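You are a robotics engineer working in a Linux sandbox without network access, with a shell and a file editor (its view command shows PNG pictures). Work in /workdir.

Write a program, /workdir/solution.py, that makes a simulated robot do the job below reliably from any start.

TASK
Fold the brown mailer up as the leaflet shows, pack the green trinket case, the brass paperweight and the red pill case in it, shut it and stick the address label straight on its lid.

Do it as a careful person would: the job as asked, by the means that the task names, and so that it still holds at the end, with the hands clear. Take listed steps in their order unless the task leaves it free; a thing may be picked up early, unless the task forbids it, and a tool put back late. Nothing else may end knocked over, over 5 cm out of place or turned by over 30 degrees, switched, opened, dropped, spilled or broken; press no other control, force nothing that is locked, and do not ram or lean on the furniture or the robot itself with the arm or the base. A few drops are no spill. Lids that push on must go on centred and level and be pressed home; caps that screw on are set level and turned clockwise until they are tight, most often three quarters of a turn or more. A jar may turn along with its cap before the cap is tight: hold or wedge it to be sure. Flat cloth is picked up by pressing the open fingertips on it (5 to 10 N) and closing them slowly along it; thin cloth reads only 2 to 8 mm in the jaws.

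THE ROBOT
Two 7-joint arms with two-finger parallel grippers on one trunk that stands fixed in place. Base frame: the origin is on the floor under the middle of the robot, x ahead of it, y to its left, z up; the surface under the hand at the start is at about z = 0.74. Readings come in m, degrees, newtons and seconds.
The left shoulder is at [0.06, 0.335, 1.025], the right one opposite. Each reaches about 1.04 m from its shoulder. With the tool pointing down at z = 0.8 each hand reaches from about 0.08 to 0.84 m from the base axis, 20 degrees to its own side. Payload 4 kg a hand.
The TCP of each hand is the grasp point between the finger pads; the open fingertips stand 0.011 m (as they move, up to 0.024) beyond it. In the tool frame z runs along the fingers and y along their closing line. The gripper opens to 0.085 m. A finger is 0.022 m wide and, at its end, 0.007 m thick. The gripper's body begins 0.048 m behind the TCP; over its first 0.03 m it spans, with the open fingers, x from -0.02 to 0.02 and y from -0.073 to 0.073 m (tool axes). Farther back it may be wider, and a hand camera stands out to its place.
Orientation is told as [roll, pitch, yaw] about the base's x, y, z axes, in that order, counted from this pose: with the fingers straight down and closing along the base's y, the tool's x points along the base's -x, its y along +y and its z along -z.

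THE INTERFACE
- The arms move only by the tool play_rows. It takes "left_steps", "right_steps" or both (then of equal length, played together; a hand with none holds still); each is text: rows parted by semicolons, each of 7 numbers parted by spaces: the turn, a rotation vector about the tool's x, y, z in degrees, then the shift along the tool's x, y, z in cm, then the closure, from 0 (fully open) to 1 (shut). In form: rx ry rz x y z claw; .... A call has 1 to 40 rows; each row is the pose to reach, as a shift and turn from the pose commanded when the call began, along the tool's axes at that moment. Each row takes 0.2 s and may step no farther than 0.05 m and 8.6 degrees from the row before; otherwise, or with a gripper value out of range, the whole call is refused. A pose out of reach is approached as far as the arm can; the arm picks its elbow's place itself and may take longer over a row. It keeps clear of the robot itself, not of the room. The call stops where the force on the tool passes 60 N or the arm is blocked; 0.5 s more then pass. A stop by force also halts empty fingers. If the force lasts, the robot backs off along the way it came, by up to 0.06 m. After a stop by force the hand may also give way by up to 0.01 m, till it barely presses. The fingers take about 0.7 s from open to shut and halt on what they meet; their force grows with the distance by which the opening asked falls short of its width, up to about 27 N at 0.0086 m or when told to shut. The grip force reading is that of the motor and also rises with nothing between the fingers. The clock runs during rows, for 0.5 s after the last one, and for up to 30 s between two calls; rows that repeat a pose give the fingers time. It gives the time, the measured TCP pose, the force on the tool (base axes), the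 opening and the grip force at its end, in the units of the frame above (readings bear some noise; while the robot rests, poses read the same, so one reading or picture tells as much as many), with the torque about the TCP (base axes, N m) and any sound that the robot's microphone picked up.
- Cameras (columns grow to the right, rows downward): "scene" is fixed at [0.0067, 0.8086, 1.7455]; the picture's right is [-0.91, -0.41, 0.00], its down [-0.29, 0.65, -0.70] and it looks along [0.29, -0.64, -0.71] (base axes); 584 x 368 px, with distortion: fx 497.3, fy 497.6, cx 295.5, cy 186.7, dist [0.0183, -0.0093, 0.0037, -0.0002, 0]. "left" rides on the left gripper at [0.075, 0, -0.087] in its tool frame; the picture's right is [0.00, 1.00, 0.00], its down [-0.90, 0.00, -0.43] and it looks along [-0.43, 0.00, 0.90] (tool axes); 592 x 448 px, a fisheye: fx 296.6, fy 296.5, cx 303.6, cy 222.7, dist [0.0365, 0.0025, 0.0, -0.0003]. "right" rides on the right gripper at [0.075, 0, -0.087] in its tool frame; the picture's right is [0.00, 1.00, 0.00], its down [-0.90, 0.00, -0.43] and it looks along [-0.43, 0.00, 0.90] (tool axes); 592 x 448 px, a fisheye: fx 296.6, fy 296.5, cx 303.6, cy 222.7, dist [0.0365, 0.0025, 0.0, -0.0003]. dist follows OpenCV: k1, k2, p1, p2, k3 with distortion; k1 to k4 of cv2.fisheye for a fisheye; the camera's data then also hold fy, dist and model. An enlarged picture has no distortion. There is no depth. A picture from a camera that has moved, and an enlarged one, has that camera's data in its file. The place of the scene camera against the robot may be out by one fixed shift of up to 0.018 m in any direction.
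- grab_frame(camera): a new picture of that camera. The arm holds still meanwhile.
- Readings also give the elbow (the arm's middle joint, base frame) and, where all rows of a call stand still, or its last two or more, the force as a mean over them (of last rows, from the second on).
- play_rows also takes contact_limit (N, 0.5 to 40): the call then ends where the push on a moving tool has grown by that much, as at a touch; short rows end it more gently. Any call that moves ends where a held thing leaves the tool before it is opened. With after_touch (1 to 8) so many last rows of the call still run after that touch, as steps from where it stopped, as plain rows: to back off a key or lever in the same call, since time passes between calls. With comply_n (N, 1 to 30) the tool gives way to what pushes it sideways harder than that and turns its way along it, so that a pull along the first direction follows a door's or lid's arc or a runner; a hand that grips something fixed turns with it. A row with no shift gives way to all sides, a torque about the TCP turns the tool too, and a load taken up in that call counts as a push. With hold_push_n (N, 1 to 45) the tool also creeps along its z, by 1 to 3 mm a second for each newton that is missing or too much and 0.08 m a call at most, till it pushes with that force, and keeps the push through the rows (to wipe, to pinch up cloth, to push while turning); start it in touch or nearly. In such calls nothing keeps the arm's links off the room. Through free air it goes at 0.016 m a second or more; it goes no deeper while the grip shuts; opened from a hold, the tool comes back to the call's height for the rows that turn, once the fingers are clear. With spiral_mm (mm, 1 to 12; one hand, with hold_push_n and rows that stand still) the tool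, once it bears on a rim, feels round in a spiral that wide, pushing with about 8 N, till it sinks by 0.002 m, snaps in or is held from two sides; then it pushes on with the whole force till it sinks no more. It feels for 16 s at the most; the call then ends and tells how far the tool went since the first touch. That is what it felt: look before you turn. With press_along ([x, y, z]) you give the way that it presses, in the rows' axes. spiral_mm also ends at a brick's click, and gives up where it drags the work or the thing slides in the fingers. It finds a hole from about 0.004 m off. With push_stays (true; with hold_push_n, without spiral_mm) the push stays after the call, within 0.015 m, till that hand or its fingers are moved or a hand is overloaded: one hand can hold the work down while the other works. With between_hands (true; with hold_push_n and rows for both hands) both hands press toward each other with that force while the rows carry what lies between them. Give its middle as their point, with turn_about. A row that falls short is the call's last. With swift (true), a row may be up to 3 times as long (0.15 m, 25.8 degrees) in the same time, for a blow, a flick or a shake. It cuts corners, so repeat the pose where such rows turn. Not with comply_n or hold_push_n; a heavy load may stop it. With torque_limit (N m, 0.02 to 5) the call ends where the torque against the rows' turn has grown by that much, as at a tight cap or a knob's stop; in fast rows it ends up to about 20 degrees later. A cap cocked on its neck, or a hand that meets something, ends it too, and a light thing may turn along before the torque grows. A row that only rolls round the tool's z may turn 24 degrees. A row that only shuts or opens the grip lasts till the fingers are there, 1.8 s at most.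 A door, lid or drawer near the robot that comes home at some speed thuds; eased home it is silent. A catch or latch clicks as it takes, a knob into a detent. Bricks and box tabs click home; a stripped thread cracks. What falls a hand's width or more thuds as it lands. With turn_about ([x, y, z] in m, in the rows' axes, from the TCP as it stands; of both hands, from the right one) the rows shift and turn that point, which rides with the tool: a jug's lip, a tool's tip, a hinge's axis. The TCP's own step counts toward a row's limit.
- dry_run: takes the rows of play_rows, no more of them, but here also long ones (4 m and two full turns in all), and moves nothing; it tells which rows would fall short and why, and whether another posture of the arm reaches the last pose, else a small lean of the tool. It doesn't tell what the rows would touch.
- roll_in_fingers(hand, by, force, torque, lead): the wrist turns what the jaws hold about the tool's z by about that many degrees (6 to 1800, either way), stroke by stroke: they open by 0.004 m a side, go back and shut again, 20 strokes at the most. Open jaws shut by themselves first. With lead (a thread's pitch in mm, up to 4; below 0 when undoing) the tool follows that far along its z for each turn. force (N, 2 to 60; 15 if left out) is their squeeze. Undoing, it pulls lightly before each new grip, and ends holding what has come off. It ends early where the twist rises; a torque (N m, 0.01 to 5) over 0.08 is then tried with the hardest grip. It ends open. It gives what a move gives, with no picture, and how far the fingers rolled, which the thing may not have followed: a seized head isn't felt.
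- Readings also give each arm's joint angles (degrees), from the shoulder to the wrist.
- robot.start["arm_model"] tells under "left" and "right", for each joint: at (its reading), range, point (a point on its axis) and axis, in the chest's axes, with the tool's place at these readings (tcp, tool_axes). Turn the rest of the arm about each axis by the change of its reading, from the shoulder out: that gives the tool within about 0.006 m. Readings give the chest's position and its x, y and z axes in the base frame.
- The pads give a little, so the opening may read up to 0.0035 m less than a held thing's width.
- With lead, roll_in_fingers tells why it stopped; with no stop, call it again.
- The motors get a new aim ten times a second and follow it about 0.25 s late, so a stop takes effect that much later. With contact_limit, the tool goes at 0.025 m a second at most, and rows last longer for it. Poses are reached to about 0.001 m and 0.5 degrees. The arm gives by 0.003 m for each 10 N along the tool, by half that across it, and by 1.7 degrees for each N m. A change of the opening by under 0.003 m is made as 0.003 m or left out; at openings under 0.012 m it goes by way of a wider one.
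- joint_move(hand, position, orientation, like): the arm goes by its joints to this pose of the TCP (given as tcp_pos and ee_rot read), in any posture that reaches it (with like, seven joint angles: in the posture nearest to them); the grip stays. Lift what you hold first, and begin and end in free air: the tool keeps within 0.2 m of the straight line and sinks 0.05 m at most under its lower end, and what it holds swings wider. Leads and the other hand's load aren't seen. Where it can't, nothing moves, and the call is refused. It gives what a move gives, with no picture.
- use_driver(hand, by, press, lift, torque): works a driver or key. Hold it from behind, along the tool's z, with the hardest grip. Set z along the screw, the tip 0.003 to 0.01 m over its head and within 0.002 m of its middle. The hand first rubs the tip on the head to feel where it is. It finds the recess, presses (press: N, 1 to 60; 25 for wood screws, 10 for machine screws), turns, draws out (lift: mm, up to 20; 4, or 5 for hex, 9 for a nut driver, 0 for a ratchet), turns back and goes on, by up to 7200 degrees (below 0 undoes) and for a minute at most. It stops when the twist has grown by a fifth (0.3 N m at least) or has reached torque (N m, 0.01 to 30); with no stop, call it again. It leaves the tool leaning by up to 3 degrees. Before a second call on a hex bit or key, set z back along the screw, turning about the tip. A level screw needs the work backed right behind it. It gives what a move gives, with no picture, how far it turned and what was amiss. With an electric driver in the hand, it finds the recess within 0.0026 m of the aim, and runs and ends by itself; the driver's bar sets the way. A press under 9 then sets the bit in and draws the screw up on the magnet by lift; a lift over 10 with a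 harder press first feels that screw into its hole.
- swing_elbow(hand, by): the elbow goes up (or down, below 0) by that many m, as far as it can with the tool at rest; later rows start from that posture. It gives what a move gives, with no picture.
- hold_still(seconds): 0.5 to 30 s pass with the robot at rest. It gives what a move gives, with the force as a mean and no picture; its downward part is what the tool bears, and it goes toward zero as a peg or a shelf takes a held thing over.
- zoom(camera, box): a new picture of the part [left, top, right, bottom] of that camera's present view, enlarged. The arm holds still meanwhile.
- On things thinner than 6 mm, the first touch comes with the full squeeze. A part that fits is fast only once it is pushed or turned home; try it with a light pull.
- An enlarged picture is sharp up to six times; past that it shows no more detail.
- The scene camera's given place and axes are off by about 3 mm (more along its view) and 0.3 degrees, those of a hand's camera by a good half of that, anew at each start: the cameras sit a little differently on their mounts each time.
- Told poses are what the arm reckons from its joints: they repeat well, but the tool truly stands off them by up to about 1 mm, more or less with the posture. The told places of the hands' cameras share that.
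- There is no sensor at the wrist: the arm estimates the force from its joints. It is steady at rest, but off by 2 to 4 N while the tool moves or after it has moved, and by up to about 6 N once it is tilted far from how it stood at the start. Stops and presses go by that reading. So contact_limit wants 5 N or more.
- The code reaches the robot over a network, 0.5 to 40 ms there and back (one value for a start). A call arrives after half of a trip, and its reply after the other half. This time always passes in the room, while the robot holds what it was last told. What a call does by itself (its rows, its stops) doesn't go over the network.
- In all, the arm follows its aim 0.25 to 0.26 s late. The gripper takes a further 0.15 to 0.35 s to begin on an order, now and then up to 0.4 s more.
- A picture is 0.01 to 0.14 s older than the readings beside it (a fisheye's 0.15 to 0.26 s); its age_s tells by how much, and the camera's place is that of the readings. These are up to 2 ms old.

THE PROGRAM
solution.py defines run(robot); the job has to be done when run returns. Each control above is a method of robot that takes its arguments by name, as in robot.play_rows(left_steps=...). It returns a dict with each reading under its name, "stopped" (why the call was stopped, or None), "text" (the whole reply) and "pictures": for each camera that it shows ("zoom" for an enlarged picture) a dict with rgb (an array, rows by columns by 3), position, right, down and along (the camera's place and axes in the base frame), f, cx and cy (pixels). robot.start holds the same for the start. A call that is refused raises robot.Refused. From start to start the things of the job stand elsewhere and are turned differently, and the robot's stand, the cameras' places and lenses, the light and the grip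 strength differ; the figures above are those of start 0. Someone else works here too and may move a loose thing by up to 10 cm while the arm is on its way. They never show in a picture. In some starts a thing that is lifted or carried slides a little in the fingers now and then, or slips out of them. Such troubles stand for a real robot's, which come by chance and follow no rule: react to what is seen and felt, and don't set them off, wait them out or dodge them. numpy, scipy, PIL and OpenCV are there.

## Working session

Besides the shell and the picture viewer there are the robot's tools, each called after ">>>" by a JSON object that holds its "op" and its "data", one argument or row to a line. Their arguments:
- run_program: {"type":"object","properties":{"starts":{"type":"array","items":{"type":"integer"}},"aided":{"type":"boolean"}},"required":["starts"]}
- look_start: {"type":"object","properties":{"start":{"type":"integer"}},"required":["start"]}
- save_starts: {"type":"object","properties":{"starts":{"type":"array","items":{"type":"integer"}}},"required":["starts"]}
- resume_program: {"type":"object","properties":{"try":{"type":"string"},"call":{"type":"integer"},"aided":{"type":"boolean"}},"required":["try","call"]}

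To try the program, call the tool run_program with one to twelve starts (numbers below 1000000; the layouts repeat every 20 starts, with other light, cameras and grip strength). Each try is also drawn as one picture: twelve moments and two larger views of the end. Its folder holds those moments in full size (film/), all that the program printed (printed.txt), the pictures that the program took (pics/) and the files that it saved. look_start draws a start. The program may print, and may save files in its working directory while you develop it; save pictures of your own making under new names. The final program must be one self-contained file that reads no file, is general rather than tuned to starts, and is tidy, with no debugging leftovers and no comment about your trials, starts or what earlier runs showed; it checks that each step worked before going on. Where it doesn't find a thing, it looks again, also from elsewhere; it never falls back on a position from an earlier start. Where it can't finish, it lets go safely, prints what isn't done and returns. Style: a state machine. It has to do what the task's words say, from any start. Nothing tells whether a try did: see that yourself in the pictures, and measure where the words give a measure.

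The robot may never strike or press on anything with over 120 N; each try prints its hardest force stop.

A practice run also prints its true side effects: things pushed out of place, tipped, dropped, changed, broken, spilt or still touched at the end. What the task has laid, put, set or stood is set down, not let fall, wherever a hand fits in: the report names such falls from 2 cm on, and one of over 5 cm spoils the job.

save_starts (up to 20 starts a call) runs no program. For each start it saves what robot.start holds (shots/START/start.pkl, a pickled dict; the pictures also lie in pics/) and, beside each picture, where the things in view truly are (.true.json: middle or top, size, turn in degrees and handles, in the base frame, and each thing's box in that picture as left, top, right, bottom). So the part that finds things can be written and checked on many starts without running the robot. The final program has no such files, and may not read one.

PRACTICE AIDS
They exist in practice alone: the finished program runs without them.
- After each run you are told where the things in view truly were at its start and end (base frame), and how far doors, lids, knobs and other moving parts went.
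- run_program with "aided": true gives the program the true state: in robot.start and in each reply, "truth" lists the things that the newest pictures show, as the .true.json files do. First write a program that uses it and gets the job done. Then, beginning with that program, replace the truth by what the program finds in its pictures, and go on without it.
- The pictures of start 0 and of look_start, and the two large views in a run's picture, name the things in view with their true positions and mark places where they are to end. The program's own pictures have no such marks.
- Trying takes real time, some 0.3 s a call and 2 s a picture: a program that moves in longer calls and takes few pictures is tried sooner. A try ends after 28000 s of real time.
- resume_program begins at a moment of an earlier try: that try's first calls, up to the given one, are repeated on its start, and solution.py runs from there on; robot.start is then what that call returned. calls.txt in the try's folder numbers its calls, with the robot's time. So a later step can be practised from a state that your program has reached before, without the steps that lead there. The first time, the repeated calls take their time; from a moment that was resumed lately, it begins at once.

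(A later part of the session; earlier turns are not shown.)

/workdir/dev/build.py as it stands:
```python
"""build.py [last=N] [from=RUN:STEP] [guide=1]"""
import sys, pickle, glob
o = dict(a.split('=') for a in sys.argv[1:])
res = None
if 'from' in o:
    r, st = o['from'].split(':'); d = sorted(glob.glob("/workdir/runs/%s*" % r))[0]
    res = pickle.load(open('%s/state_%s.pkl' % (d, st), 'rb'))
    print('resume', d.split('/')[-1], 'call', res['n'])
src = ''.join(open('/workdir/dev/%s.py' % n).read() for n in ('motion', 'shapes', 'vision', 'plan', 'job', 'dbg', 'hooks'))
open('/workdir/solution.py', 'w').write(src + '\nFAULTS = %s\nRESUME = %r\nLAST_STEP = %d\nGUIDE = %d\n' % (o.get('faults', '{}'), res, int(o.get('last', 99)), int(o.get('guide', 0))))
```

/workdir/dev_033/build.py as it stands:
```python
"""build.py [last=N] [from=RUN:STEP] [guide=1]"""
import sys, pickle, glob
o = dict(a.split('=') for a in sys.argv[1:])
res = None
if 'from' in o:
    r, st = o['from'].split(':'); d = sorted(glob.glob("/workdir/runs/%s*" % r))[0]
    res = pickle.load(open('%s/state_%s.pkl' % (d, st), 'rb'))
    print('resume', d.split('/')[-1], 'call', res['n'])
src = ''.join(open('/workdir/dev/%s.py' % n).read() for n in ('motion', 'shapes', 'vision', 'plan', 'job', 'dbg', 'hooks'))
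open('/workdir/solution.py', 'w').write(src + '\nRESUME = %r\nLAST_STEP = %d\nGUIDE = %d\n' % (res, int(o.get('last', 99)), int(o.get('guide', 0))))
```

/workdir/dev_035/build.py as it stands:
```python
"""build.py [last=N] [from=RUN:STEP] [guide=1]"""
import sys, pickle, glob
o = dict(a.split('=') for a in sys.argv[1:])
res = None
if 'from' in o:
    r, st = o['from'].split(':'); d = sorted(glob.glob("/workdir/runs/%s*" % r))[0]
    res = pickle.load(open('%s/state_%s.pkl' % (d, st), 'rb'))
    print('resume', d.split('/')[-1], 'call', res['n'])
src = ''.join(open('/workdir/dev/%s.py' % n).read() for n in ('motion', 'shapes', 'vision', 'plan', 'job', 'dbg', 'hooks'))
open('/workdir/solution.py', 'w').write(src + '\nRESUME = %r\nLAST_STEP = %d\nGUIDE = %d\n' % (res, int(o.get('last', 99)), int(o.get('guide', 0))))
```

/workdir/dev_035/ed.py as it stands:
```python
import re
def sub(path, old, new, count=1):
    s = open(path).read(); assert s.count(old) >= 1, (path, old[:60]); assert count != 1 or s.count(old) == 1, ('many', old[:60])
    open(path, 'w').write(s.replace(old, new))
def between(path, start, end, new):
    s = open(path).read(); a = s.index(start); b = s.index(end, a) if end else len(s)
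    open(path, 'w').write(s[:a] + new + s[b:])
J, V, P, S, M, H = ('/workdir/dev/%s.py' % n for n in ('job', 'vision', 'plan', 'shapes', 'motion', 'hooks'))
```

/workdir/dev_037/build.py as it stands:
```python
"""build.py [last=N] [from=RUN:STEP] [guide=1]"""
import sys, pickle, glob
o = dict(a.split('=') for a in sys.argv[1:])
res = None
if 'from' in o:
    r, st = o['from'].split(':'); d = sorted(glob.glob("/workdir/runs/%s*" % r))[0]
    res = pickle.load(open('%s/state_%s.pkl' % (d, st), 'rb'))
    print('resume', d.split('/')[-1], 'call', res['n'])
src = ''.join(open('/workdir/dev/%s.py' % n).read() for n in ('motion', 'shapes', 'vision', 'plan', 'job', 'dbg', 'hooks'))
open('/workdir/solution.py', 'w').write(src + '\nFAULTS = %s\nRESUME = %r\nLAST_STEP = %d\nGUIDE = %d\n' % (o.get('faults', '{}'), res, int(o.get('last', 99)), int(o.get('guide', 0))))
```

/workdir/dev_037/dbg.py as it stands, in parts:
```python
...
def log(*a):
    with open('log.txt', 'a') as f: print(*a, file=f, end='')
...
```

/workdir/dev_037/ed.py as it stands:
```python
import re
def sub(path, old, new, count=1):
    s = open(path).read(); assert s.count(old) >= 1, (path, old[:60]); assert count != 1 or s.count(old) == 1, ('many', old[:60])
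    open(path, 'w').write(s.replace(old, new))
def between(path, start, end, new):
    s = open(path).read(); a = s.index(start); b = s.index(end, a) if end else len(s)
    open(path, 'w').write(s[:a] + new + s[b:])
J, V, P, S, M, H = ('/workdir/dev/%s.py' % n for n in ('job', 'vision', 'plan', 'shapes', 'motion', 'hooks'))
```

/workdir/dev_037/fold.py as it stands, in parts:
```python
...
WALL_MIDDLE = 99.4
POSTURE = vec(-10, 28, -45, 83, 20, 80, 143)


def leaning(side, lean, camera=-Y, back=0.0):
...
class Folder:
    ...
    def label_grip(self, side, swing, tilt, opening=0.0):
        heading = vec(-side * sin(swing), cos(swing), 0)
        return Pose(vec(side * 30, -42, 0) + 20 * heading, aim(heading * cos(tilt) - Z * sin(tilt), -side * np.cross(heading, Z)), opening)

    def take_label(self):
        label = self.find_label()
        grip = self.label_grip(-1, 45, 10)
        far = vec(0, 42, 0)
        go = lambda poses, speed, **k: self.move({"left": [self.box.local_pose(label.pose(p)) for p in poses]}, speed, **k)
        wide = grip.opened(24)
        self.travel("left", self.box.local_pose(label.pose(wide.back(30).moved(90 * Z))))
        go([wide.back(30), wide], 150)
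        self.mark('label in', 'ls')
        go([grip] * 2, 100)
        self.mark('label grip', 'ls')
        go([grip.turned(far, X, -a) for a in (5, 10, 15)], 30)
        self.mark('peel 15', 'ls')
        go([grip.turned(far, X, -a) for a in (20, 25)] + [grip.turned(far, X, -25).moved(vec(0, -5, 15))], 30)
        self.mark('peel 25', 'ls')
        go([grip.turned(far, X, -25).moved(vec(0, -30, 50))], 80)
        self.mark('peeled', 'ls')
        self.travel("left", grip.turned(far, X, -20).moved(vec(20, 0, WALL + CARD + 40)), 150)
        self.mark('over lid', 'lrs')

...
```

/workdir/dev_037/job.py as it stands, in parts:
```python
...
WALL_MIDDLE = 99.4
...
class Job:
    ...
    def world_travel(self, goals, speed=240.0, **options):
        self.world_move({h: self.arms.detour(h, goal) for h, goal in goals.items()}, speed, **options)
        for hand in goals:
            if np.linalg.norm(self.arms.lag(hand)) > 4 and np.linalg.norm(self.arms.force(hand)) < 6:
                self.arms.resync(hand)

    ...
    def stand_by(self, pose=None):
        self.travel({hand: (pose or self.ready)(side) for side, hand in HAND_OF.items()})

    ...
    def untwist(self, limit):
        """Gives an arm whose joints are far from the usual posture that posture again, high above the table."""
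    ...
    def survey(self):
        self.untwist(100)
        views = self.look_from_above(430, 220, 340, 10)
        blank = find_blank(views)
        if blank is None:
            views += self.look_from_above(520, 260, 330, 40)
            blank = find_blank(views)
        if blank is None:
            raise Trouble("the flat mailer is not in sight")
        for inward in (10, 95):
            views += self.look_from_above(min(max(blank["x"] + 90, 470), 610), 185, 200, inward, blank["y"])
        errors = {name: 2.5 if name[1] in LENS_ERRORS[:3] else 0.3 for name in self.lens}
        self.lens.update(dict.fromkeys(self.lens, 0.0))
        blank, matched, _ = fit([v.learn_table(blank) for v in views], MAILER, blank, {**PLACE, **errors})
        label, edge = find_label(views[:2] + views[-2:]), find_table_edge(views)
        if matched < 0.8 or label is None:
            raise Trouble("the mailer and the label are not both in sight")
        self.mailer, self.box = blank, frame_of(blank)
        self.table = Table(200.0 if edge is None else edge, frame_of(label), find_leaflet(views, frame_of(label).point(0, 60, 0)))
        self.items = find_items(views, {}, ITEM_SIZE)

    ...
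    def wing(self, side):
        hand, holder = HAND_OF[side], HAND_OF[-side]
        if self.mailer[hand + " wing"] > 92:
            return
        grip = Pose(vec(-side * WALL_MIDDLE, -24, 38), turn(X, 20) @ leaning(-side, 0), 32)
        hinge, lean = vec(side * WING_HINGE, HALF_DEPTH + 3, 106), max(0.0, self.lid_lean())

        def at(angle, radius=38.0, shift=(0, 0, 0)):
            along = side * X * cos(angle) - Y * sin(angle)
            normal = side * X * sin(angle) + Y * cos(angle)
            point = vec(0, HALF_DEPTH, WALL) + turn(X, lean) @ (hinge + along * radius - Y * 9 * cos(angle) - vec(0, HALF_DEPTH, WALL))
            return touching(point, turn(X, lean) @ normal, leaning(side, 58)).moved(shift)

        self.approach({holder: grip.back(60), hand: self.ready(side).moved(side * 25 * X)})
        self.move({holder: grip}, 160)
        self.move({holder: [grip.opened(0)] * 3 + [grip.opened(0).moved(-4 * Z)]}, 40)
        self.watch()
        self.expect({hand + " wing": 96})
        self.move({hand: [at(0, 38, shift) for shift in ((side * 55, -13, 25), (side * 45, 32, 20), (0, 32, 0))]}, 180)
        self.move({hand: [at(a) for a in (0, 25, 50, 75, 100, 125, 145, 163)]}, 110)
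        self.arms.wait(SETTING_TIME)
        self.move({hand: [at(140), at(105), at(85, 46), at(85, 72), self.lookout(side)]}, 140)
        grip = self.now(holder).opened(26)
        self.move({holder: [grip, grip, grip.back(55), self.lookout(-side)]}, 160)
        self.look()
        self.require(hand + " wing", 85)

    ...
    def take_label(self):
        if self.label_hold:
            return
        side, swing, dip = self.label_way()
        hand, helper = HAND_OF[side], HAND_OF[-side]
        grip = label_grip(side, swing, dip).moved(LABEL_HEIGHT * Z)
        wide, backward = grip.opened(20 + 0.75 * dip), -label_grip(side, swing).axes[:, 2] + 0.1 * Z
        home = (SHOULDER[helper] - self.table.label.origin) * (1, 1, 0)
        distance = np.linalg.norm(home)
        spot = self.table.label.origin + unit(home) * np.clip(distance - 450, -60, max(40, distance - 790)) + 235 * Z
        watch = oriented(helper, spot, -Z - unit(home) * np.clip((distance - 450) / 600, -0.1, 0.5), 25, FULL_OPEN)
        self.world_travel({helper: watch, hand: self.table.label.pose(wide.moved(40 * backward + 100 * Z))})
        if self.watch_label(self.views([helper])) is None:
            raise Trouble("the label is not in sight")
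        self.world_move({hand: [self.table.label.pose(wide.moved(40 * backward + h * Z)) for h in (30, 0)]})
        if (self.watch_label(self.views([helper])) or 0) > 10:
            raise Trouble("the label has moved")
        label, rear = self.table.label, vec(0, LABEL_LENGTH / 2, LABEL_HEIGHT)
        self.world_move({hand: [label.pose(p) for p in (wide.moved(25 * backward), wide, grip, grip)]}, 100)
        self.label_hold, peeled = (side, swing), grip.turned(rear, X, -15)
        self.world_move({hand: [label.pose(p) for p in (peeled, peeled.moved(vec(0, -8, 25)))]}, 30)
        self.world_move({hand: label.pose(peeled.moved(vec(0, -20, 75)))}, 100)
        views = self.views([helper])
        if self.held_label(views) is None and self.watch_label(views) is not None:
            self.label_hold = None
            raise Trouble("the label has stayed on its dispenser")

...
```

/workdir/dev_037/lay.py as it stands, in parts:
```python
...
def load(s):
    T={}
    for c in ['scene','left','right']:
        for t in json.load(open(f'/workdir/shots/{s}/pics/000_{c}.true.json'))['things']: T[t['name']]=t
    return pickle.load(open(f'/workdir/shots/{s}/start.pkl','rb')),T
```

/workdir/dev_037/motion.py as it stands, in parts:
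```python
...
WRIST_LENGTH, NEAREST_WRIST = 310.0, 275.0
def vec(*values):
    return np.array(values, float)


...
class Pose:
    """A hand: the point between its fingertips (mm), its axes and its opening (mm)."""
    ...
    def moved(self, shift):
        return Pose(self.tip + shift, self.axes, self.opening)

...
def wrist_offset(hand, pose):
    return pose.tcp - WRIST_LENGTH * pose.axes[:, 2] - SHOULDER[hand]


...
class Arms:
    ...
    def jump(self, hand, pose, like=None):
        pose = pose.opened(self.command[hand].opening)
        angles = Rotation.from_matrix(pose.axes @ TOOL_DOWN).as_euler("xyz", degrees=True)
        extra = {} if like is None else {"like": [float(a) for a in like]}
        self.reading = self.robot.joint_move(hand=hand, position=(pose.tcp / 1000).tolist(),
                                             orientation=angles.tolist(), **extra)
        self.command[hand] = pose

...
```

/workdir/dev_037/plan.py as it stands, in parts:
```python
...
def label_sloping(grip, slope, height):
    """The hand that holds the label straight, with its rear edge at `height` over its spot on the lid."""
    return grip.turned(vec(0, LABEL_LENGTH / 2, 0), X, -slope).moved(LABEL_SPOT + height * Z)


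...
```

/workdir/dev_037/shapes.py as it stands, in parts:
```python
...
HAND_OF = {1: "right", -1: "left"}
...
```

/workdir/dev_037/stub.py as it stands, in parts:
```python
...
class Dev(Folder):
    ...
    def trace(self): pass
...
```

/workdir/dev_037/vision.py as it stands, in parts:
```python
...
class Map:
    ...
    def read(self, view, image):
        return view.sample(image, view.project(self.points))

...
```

```bash
cd /workdir; for d in runs/037_*; do echo $d; n=$(grep -o '^18take_l #[0-9]*' $d/log.txt | head -1 | cut -d# -f2); grep -h '^18take\|^19stick' $d/log.txt | cut -c1-150; awk -v n=$n '$1>=n-1 && $1<=n+3' $d/trace.txt | sed 's/ F\[[^]]*\]//g; s/ w[0-9.]*//g' ; done 2>&1 | head -80
```

```text
runs/037_start41
18take_l #398 t617: held -2,4,0.4
19stick_ #409 t637: way (-1, 50) held -1,2,0.1 F 0 0 F 0 15 F 1 14
399 play t626 l[398 374 922] q-111,103,-84,130,35,32,159 r[445 271 983] q32,56,-66,64,63,65,122
400 hold t627 l[398 374 922] q-111,103,-84,130,35,32,159 r[445 271 982] q32,56,-66,64,63,65,122
runs/037_start44
18take_l #400 t627: held -1,1,0.6
19stick_ #411 t645: way (1, 50) held 2,4,0.5 F 0 0 F 14 0 F 13 0
401 play t634 l[415 402 984] q-54,27,-62,100,23,74,131 r[323 301 922] q27,68,-48,117,16,-61,131
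402 hold t635 l[416 402 985] q-54,27,-62,100,23,74,131 r[323 300 921] q27,68,-48,117,16,-61,131
runs/037_start45
18take_l #416 t644: {#417 right hand OOR: row 16 (row 16: joint 2, 5 at its end; short by 0.03 m and 3.0 degrees)|the right upper arm leant on somethi
18take_l #420 t655: {#421 right hand OOR: row 5 (row 5: joint 4, 5 at its end; short by 0.005 m and 0.0 degrees)|hardest press of base, trunk or arm s
19stick_ #441 t703: way (1, 50) {#442 hardest press of base, trunk or arm so far: 41 N} {#443 hardest press of base, trunk or arm so far: 41 N} {#446 
417 play t655 l[459 257 980] q-31,35,-65,93,29,77,126 r[357 167 926] q10,122,-107,137,175,83,38
runs/037_start46
18take_l #422 t670: held -1,2,1.1
19stick_ #433 t689: way (-1, 40) 65 lw=97/112 66 lw=97/112 held -1,2,1.1 F 3 1 F 2 16 F 0 15
423 play t678 l[513 318 922] q-84,102,-88,113,32,34,162 r[534 203 984] q22,56,-67,64,64,65,122
424 hold t679 l[513 318 922] q-84,102,-88,113,32,34,162 r[534 202 984] q22,56,-67,64,64,65,122
runs/037_start47
18take_l #415 t672: held 2,-2,-5.2
19stick_ #426 t704: way (-1, 70) 63 lw=96/111 held -1,4,0.3 F 0 0 FAULT3 TROUBLE fault
19stick_ #438 t714: 65 TF=88/89 rw=98/104 lw=96/111 RECOVERED way (-1, 70) held -2,5,-0.2 F 0 0 F 0 14 F 0 13
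416 play t693 l[529 257 922] q-68,78,-57,138,49,-37,138 r[579 185 985] q57,44,27,61,154,-53,-10
417 hold t694 l[529 257 922] q-68,78,-57,138,49,-37,138 r[579 186 985] q57,44,27,61,154,-53,-10
runs/037_start50
18take_l #394 t633: held 3,0,-4.3
19stick_ #405 t655: way (-1, 70) held -0,4,0.4 F 0 0 F -1 17 F 0 17
395 play t643 l[565 233 922] q-64,79,-62,131,48,-30,135 r[608 158 984] q17,61,-75,58,71,71,123
396 hold t644 l[565 233 922] q-64,79,-62,131,48,-30,135 r[608 158 984] q17,61,-75,58,71,71,123
runs/037_start55
18take_l #397 t643: held 1,-4,1.6
19stick_ #408 t662: way (-1, 70) held -1,5,0.5 F 1 1 F 0 15 F 0 15
398 play t651 l[485 323 921] q-91,91,-72,136,53,-5,140 r[537 244 984] q28,61,-72,53,68,71,126
399 hold t652 l[485 323 921] q-91,91,-72,136,53,-5,140 r[537 244 985] q28,61,-72,54,69,70,126
runs/037_start56
18take_l #500 t804: held 0,-6,5.8
19stick_ #511 t826: way (-1, 70) held -2,5,0.1 F 0 0 F 0 16 F 0 15
501 play t814 l[493 308 921] q-89,100,-82,126,42,16,152 r[535 218 984] q26,53,-58,60,55,62,127
502 hold t815 l[493 308 921] q-89,100,-82,126,42,16,152 r[535 218 984] q26,53,-58,60,55,62,127
```

```bash
cd /workdir; cat > /tmp/post.py <<'E'
import glob,re,numpy as np,sys
P=np.array([-10,28,-45,83,20,80,143])
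for step in (11,12,13,14,15,16,18):
    out=[]
    for d in sorted(glob.glob('/workdir/runs/'+sys.argv[1]+'*')):
        txt=open(d+'/log.txt').read(); m=re.search(r'^%d[a-z_]+ #(\d+)'%step,txt,re.M)
        if not m: continue
        n=int(m.group(1)); last=None
        for l in open(d+'/trace.txt'):
            if int(l.split()[0])>n: break
            last=l
        q=[np.array(q.split(','),float) for q in re.findall(r'q([-0-9,]+)',last)]
        out.append('%d/%d'%tuple(np.abs(a-P).max() for a in q))
    print(step,' '.join(out))
E
python3 /tmp/post.py '03[57]'; python3 - <<'E'
import json,glob
t=json.load(open(glob.glob('/workdir/shots/0/pics/*scene*.true.json')[0] if glob.glob('/workdir/shots/0/pics/*scene*.true.json') else glob.glob('/workdir/shots/0/**/*.true.json',recursive=True)[0]))
for x in (t if isinstance(t,list) else t.get('things',t)):
    if 'mailer ' not in str(x.get('name')): print(str(x)[:250])
E
```

```text
11 46/39 44/39 49/34 47/38 44/43 44/40 45/42 44/47 46/45 44/35 44/46 47/40 44/37 44/47 44/39 43/32 44/44 44/43 44/34
12 50/38 38/38 49/35 51/38 45/45 47/40 49/42 45/47 51/45 47/34 41/47 50/40 44/37 46/47 35/38 37/34 47/45 49/43 43/33
13 50/39 38/39 49/34 51/38 45/46 47/42 49/42 45/48 51/46 47/35 41/48 50/41 44/37 46/49 35/39 37/35 46/47 49/44 38/35
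14 50/38 38/38 49/154 51/154 37/47 37/38 49/41 45/48 51/47 47/156 41/48 50/39 44/36 46/48 35/40 37/153 46/47 48/45 56/27
15 54/62 55/63 52/151 53/152 56/60 55/58 54/62 52/61 53/60 52/153 53/61 53/58 54/63 53/61 53/58 55/151 53/60 52/58 56/59
16 57/62 57/62 55/150 57/152 56/59 55/58 58/61 55/59 57/60 55/152 56/59 54/58 57/63 56/60 54/57 54/151 55/58 56/56 55/58
18 40/42 39/41 37/146 38/146 38/44 38/38 40/42 38/46 40/43 36/146 38/46 38/38 39/42 38/46 37/38 37/145 38/45 38/43 38/37
{'name': 'brown mailer', 'centre': [0.448, -0.01, 0.741], 'size': [0.206, 0.113, 0.003], 'yaw': -55.0, 'tilt': 0, 'foot_top_z': [0.74, 0.743], 'box': [239, 173, 292, 233]}
{'name': 'green trinket case', 'centre': [0.625, -0.235, 0.748], 'size': [0.04, 0.072, 0.017], 'yaw': 74.0, 'tilt': 0, 'foot_top_z': [0.74, 0.757], 'box': [233, 127, 258, 145]}
{'name': 'brass paperweight', 'centre': [0.458, -0.35, 0.748], 'size': [0.044, 0.044, 0.017], 'yaw': -109.0, 'tilt': 0, 'foot_top_z': [0.74, 0.757]}
{'name': 'red pill case', 'centre': [0.338, -0.247, 0.749], 'size': [0.048, 0.048, 0.018], 'yaw': 55.0, 'tilt': 0, 'foot_top_z': [0.74, 0.758]}
{'name': 'address label', 'centre': [0.493, 0.333, 0.815], 'size': [0.06, 0.084, 0.0], 'yaw': -107.0, 'tilt': 0, 'foot_top_z': [0.814, 0.816], 'box': [152, 258, 199, 296]}
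```

```bash
cd /workdir; cat > /tmp/e.py <<'E'
exec(open('/workdir/dev/ed.py').read())
sub(J, '''POSTURE = vec(-10, 28, -45, 83, 20, 80, 143)
''', '''POSTURE = vec(-10, 28, -45, 83, 20, 80, 143)
LEVEL_POSTURE = vec(-55, 80, -55, 133, 48, -35, 125)
''')
sub(J, '''            return
        grip = Pose(vec(-side * WALL_MIDDLE, -24, 38)''', '''            return
        self.untwist(100)
        grip = Pose(vec(-side * WALL_MIDDLE, -24, 38)''')
sub(J, '''    def take_label(self):
''', '''    def level_hand(self, side, pose):
        """Brings a hand from upright to nearly level by its joints, as its wrist has to bend over the other way."""
        hand = HAND_OF[side]
        while np.linalg.norm(wrist_offset(hand, pose)) < NEAREST_WRIST:
            pose = pose.moved(10 * X)
        self.stand_by(self.lookout)
        try:
            self.arms.jump(hand, pose, LEVEL_POSTURE)
        except self.robot.Refused:
            self.world_travel({hand: pose}, 120)

    def take_label(self):
''')
sub(J, '''        self.world_travel({helper: watch, hand: self.table.label.pose(wide.moved(40 * backward + 100 * Z))})
''', '''        waiting = self.table.label.pose(wide.moved(40 * backward + 100 * Z))
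        self.level_hand(side, waiting.moved(60 * Z) if side < 0 else self.box.pose(label_sloping(label_grip(side, swing), 30, 120)))
        self.world_travel({helper: watch, hand: waiting})
''')
E
python3 /tmp/e.py; python3 dev/build.py; time dev/F; for n in 0 1 3 4 5 7 15; do python3 - <<E
import pickle,numpy as np
tr,_=pickle.load(open('/tmp/fk/trace$n.pkl','rb'))
T=[t for t in tr if t[0].startswith('18')]
prev=None
for i,t in enumerate(T):
    if prev is not None:
        for h in ('left','right'):
            if np.abs(t[2][h]-prev[2][h]).max()>45: print($n,i,h,np.int32(prev[2][h]),'->',np.int32(t[2][h]),np.int32(t[1][h][0]*1000))
    prev=t
print('   end',{h[0]:np.int32(q) for h,q in T[-1][2].items()})
E
done
```

```text
0 t=497 (460,-70,-87) (510,-100,-87) 15wing[j:l7=3]
1 t=505 (470,-60,-87) (510,-110,-87) (520,-70,-87) 14wing[j:l7=3] 15wing[j:l7=3]
2 t=500 (460,-60,-87) (510,-90,-87) 14wing[j:l7=4] 15wing[j:l7=3]
3 t=507 (450,-210,-94) (510,-130,-87) (520,-70,-87) 14wing[j:l7=3] 15wing[j:l7=3]
4 t=499 (470,-60,-87) (510,-90,-87) 14wing[j:l7=2] 15wing[j:l7=3]
5 t=507 (480,-60,-87) (520,-120,-87) (520,-70,-87) 8side_w[disp=11] 15wing[j:l7=3]
6 t=508 (450,-50,-87) (490,-170,-80) (520,-70,-87) 6ears[j:r7=1] 14wing[j:l7=2] 15wing[j:l7=3 disp=9]
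7 t=506 (480,-60,-87) (500,-140,-87) (520,-70,-87) 15wing[j:l7=3]
8 t=500 (460,-60,-87) (510,-90,-87) 14wing[j:l7=2] 15wing[j:l7=3]
9 t=493 (480,-60,-87) (510,-90,-87) 14wing[j:l7=2] 15wing[j:l7=3]
10 t=509 (470,-60,-87) (490,-170,-87) (520,-70,-87) 14wing[j:l7=2] 15wing[j:l7=3]
11 t=503 (480,-110,-87) (480,-180,-80) (520,-110,-87) 6ears[j:r7=1] 14wing[j:l7=2] 15wing[j:l7=2]
12 t=505 (480,-60,-87) (510,-150,-87) (520,-70,-87) 14wing[j:l7=2] 15wing[j:l7=3 disp=13]
13 t=494 (480,-60,-87) (510,-90,-87) 14wing[j:l7=2] 15wing[j:l7=3]
14 t=496 (480,-60,-87) (510,-90,-87) 14wing[j:l7=2] 15wing[j:l7=3]
15 t=507 (470,-60,-87) (510,-150,-87) (520,-70,-87) 14wing[j:l7=2] 15wing[j:l7=3]
16 t=505 (470,-60,-87) (500,-120,-80) (520,-70,-87) 6ears[j:r7=2] 14wing[j:l7=2] 15wing[j:l7=3]
17 t=504 (470,-60,-87) (490,-170,-87) (520,-70,-87) 14wing[j:l7=3] 15wing[j:l7=3]
18 t=495 (480,-60,-87) (510,-90,-87) 14wing[j:l7=2] 15wing[j:l7=3]
19 t=508 (460,-70,-94) (490,-180,-80) (520,-70,-87) 6ears[j:r7=1] 14wing[j:l7=3] 15wing[j:l7=3 disp=9]
0 8 left [-42  23 -65 120  -9  22 153] -> [ -97  110 -109  115   42   56  141] [435 410 982]
   end {'l': array([-96,  94, -90, 117,  35,  43, 143], dtype=int32), 'r': array([ 34,  59, -69,  53,  66,  69, 126], dtype=int32)}
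1 8 left [-47  25 -66 119  -8  25 156] -> [-107  108 -104  131   50   41  130] [397 374 982]
   end {'l': array([-102,   90,  -82,  133,   38,   23,  139], dtype=int32), 'r': array([ 31,  55, -67,  63,  63,  65, 122], dtype=int32)}
3 8 right [ -67   64 -100  108   46   58  128] -> [-53  61 -69 135  30 -22 109] [ 498 -126  963]
   end {'l': array([-20,  30, -40,  84,  19,  76, 138], dtype=int32), 'r': array([  0,  71, -66,  99,  37,  -1, 113], dtype=int32)}
4 8 right [ -71   65 -101  108   45   60  131] -> [-58  62 -71 137  34 -19 108] [ 488 -146  963]
   end {'l': array([-44,  20, -44,  99,  14,  71, 140], dtype=int32), 'r': array([ 26,  66, -55, 109,   2, -42, 129], dtype=int32)}
5 8 right [-68  63 -99 108  45  57 129] -> [-53  61 -69 135  30 -22 109] [ 498 -126  963]
   end {'l': array([-21,  26, -44,  92,  17,  74, 137], dtype=int32), 'r': array([ 21,  66, -59, 126,  -7, -68, 133], dtype=int32)}
7 8 left [-47  25 -66 119  -8  25 156] -> [-67  65 -62 136  48 -34 123] [549 258 982]
   end {'l': array([-60,  73, -58, 136,  39, -35, 123], dtype=int32), 'r': array([ 20,  58, -68,  58,  65,  67, 124], dtype=int32)}
15 8 left [-47  25 -66 119  -8  25 157] -> [-91  83 -80 135  78  -3 103] [484 323 982]
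   end {'l': array([-84, 106, -90, 134, 109,  25,  67], dtype=int32), 'r': array([ 27,  59, -69,  54,  66,  68, 126], dtype=int32)}
real	7m47.995s
user	8m12.934s
sys	0m22.835s
```

```bash
cd /workdir; ls runs/037_start45 | grep -v '^look_\|^state_' ; head -5 runs/037_start45/calls.txt | cut -c1-400; sed -n 417,419p runs/037_start45/calls.txt | cut -c1-600; ls runs/037_start45/pics | head -5;  ls runs/037_start45/pics | wc -l; df -h /workdir | tail -1; nproc
```

```text
calls.txt
film
film.png
log.txt
pics
printed.txt
solution.py
trace.txt
trouble_18_1_l.png
trouble_18_1_r.png
trouble_18_1_s.png
trouble_1_1_l.png
trouble_1_1_r.png
trouble_1_1_s.png
1 2.2 s play_rows
2 3.2 s hold_still
3 3.2 s grab_frame
4 3.5 s grab_frame
5 6.4 s play_rows
417 654.8 s play_rows
418 654.9 s grab_frame
419 654.9 s grab_frame
000_left.json
000_left.png
000_right.json
000_right.png
000_scene.json
268
/dev/vda        252G  6.1G   76G   8% /
2
```

```bash
cd /workdir; python3 dev/build.py; tail -5 solution.py
```

```text
FAULTS = {}
RESUME = None
LAST_STEP = 99
GUIDE = 0
```

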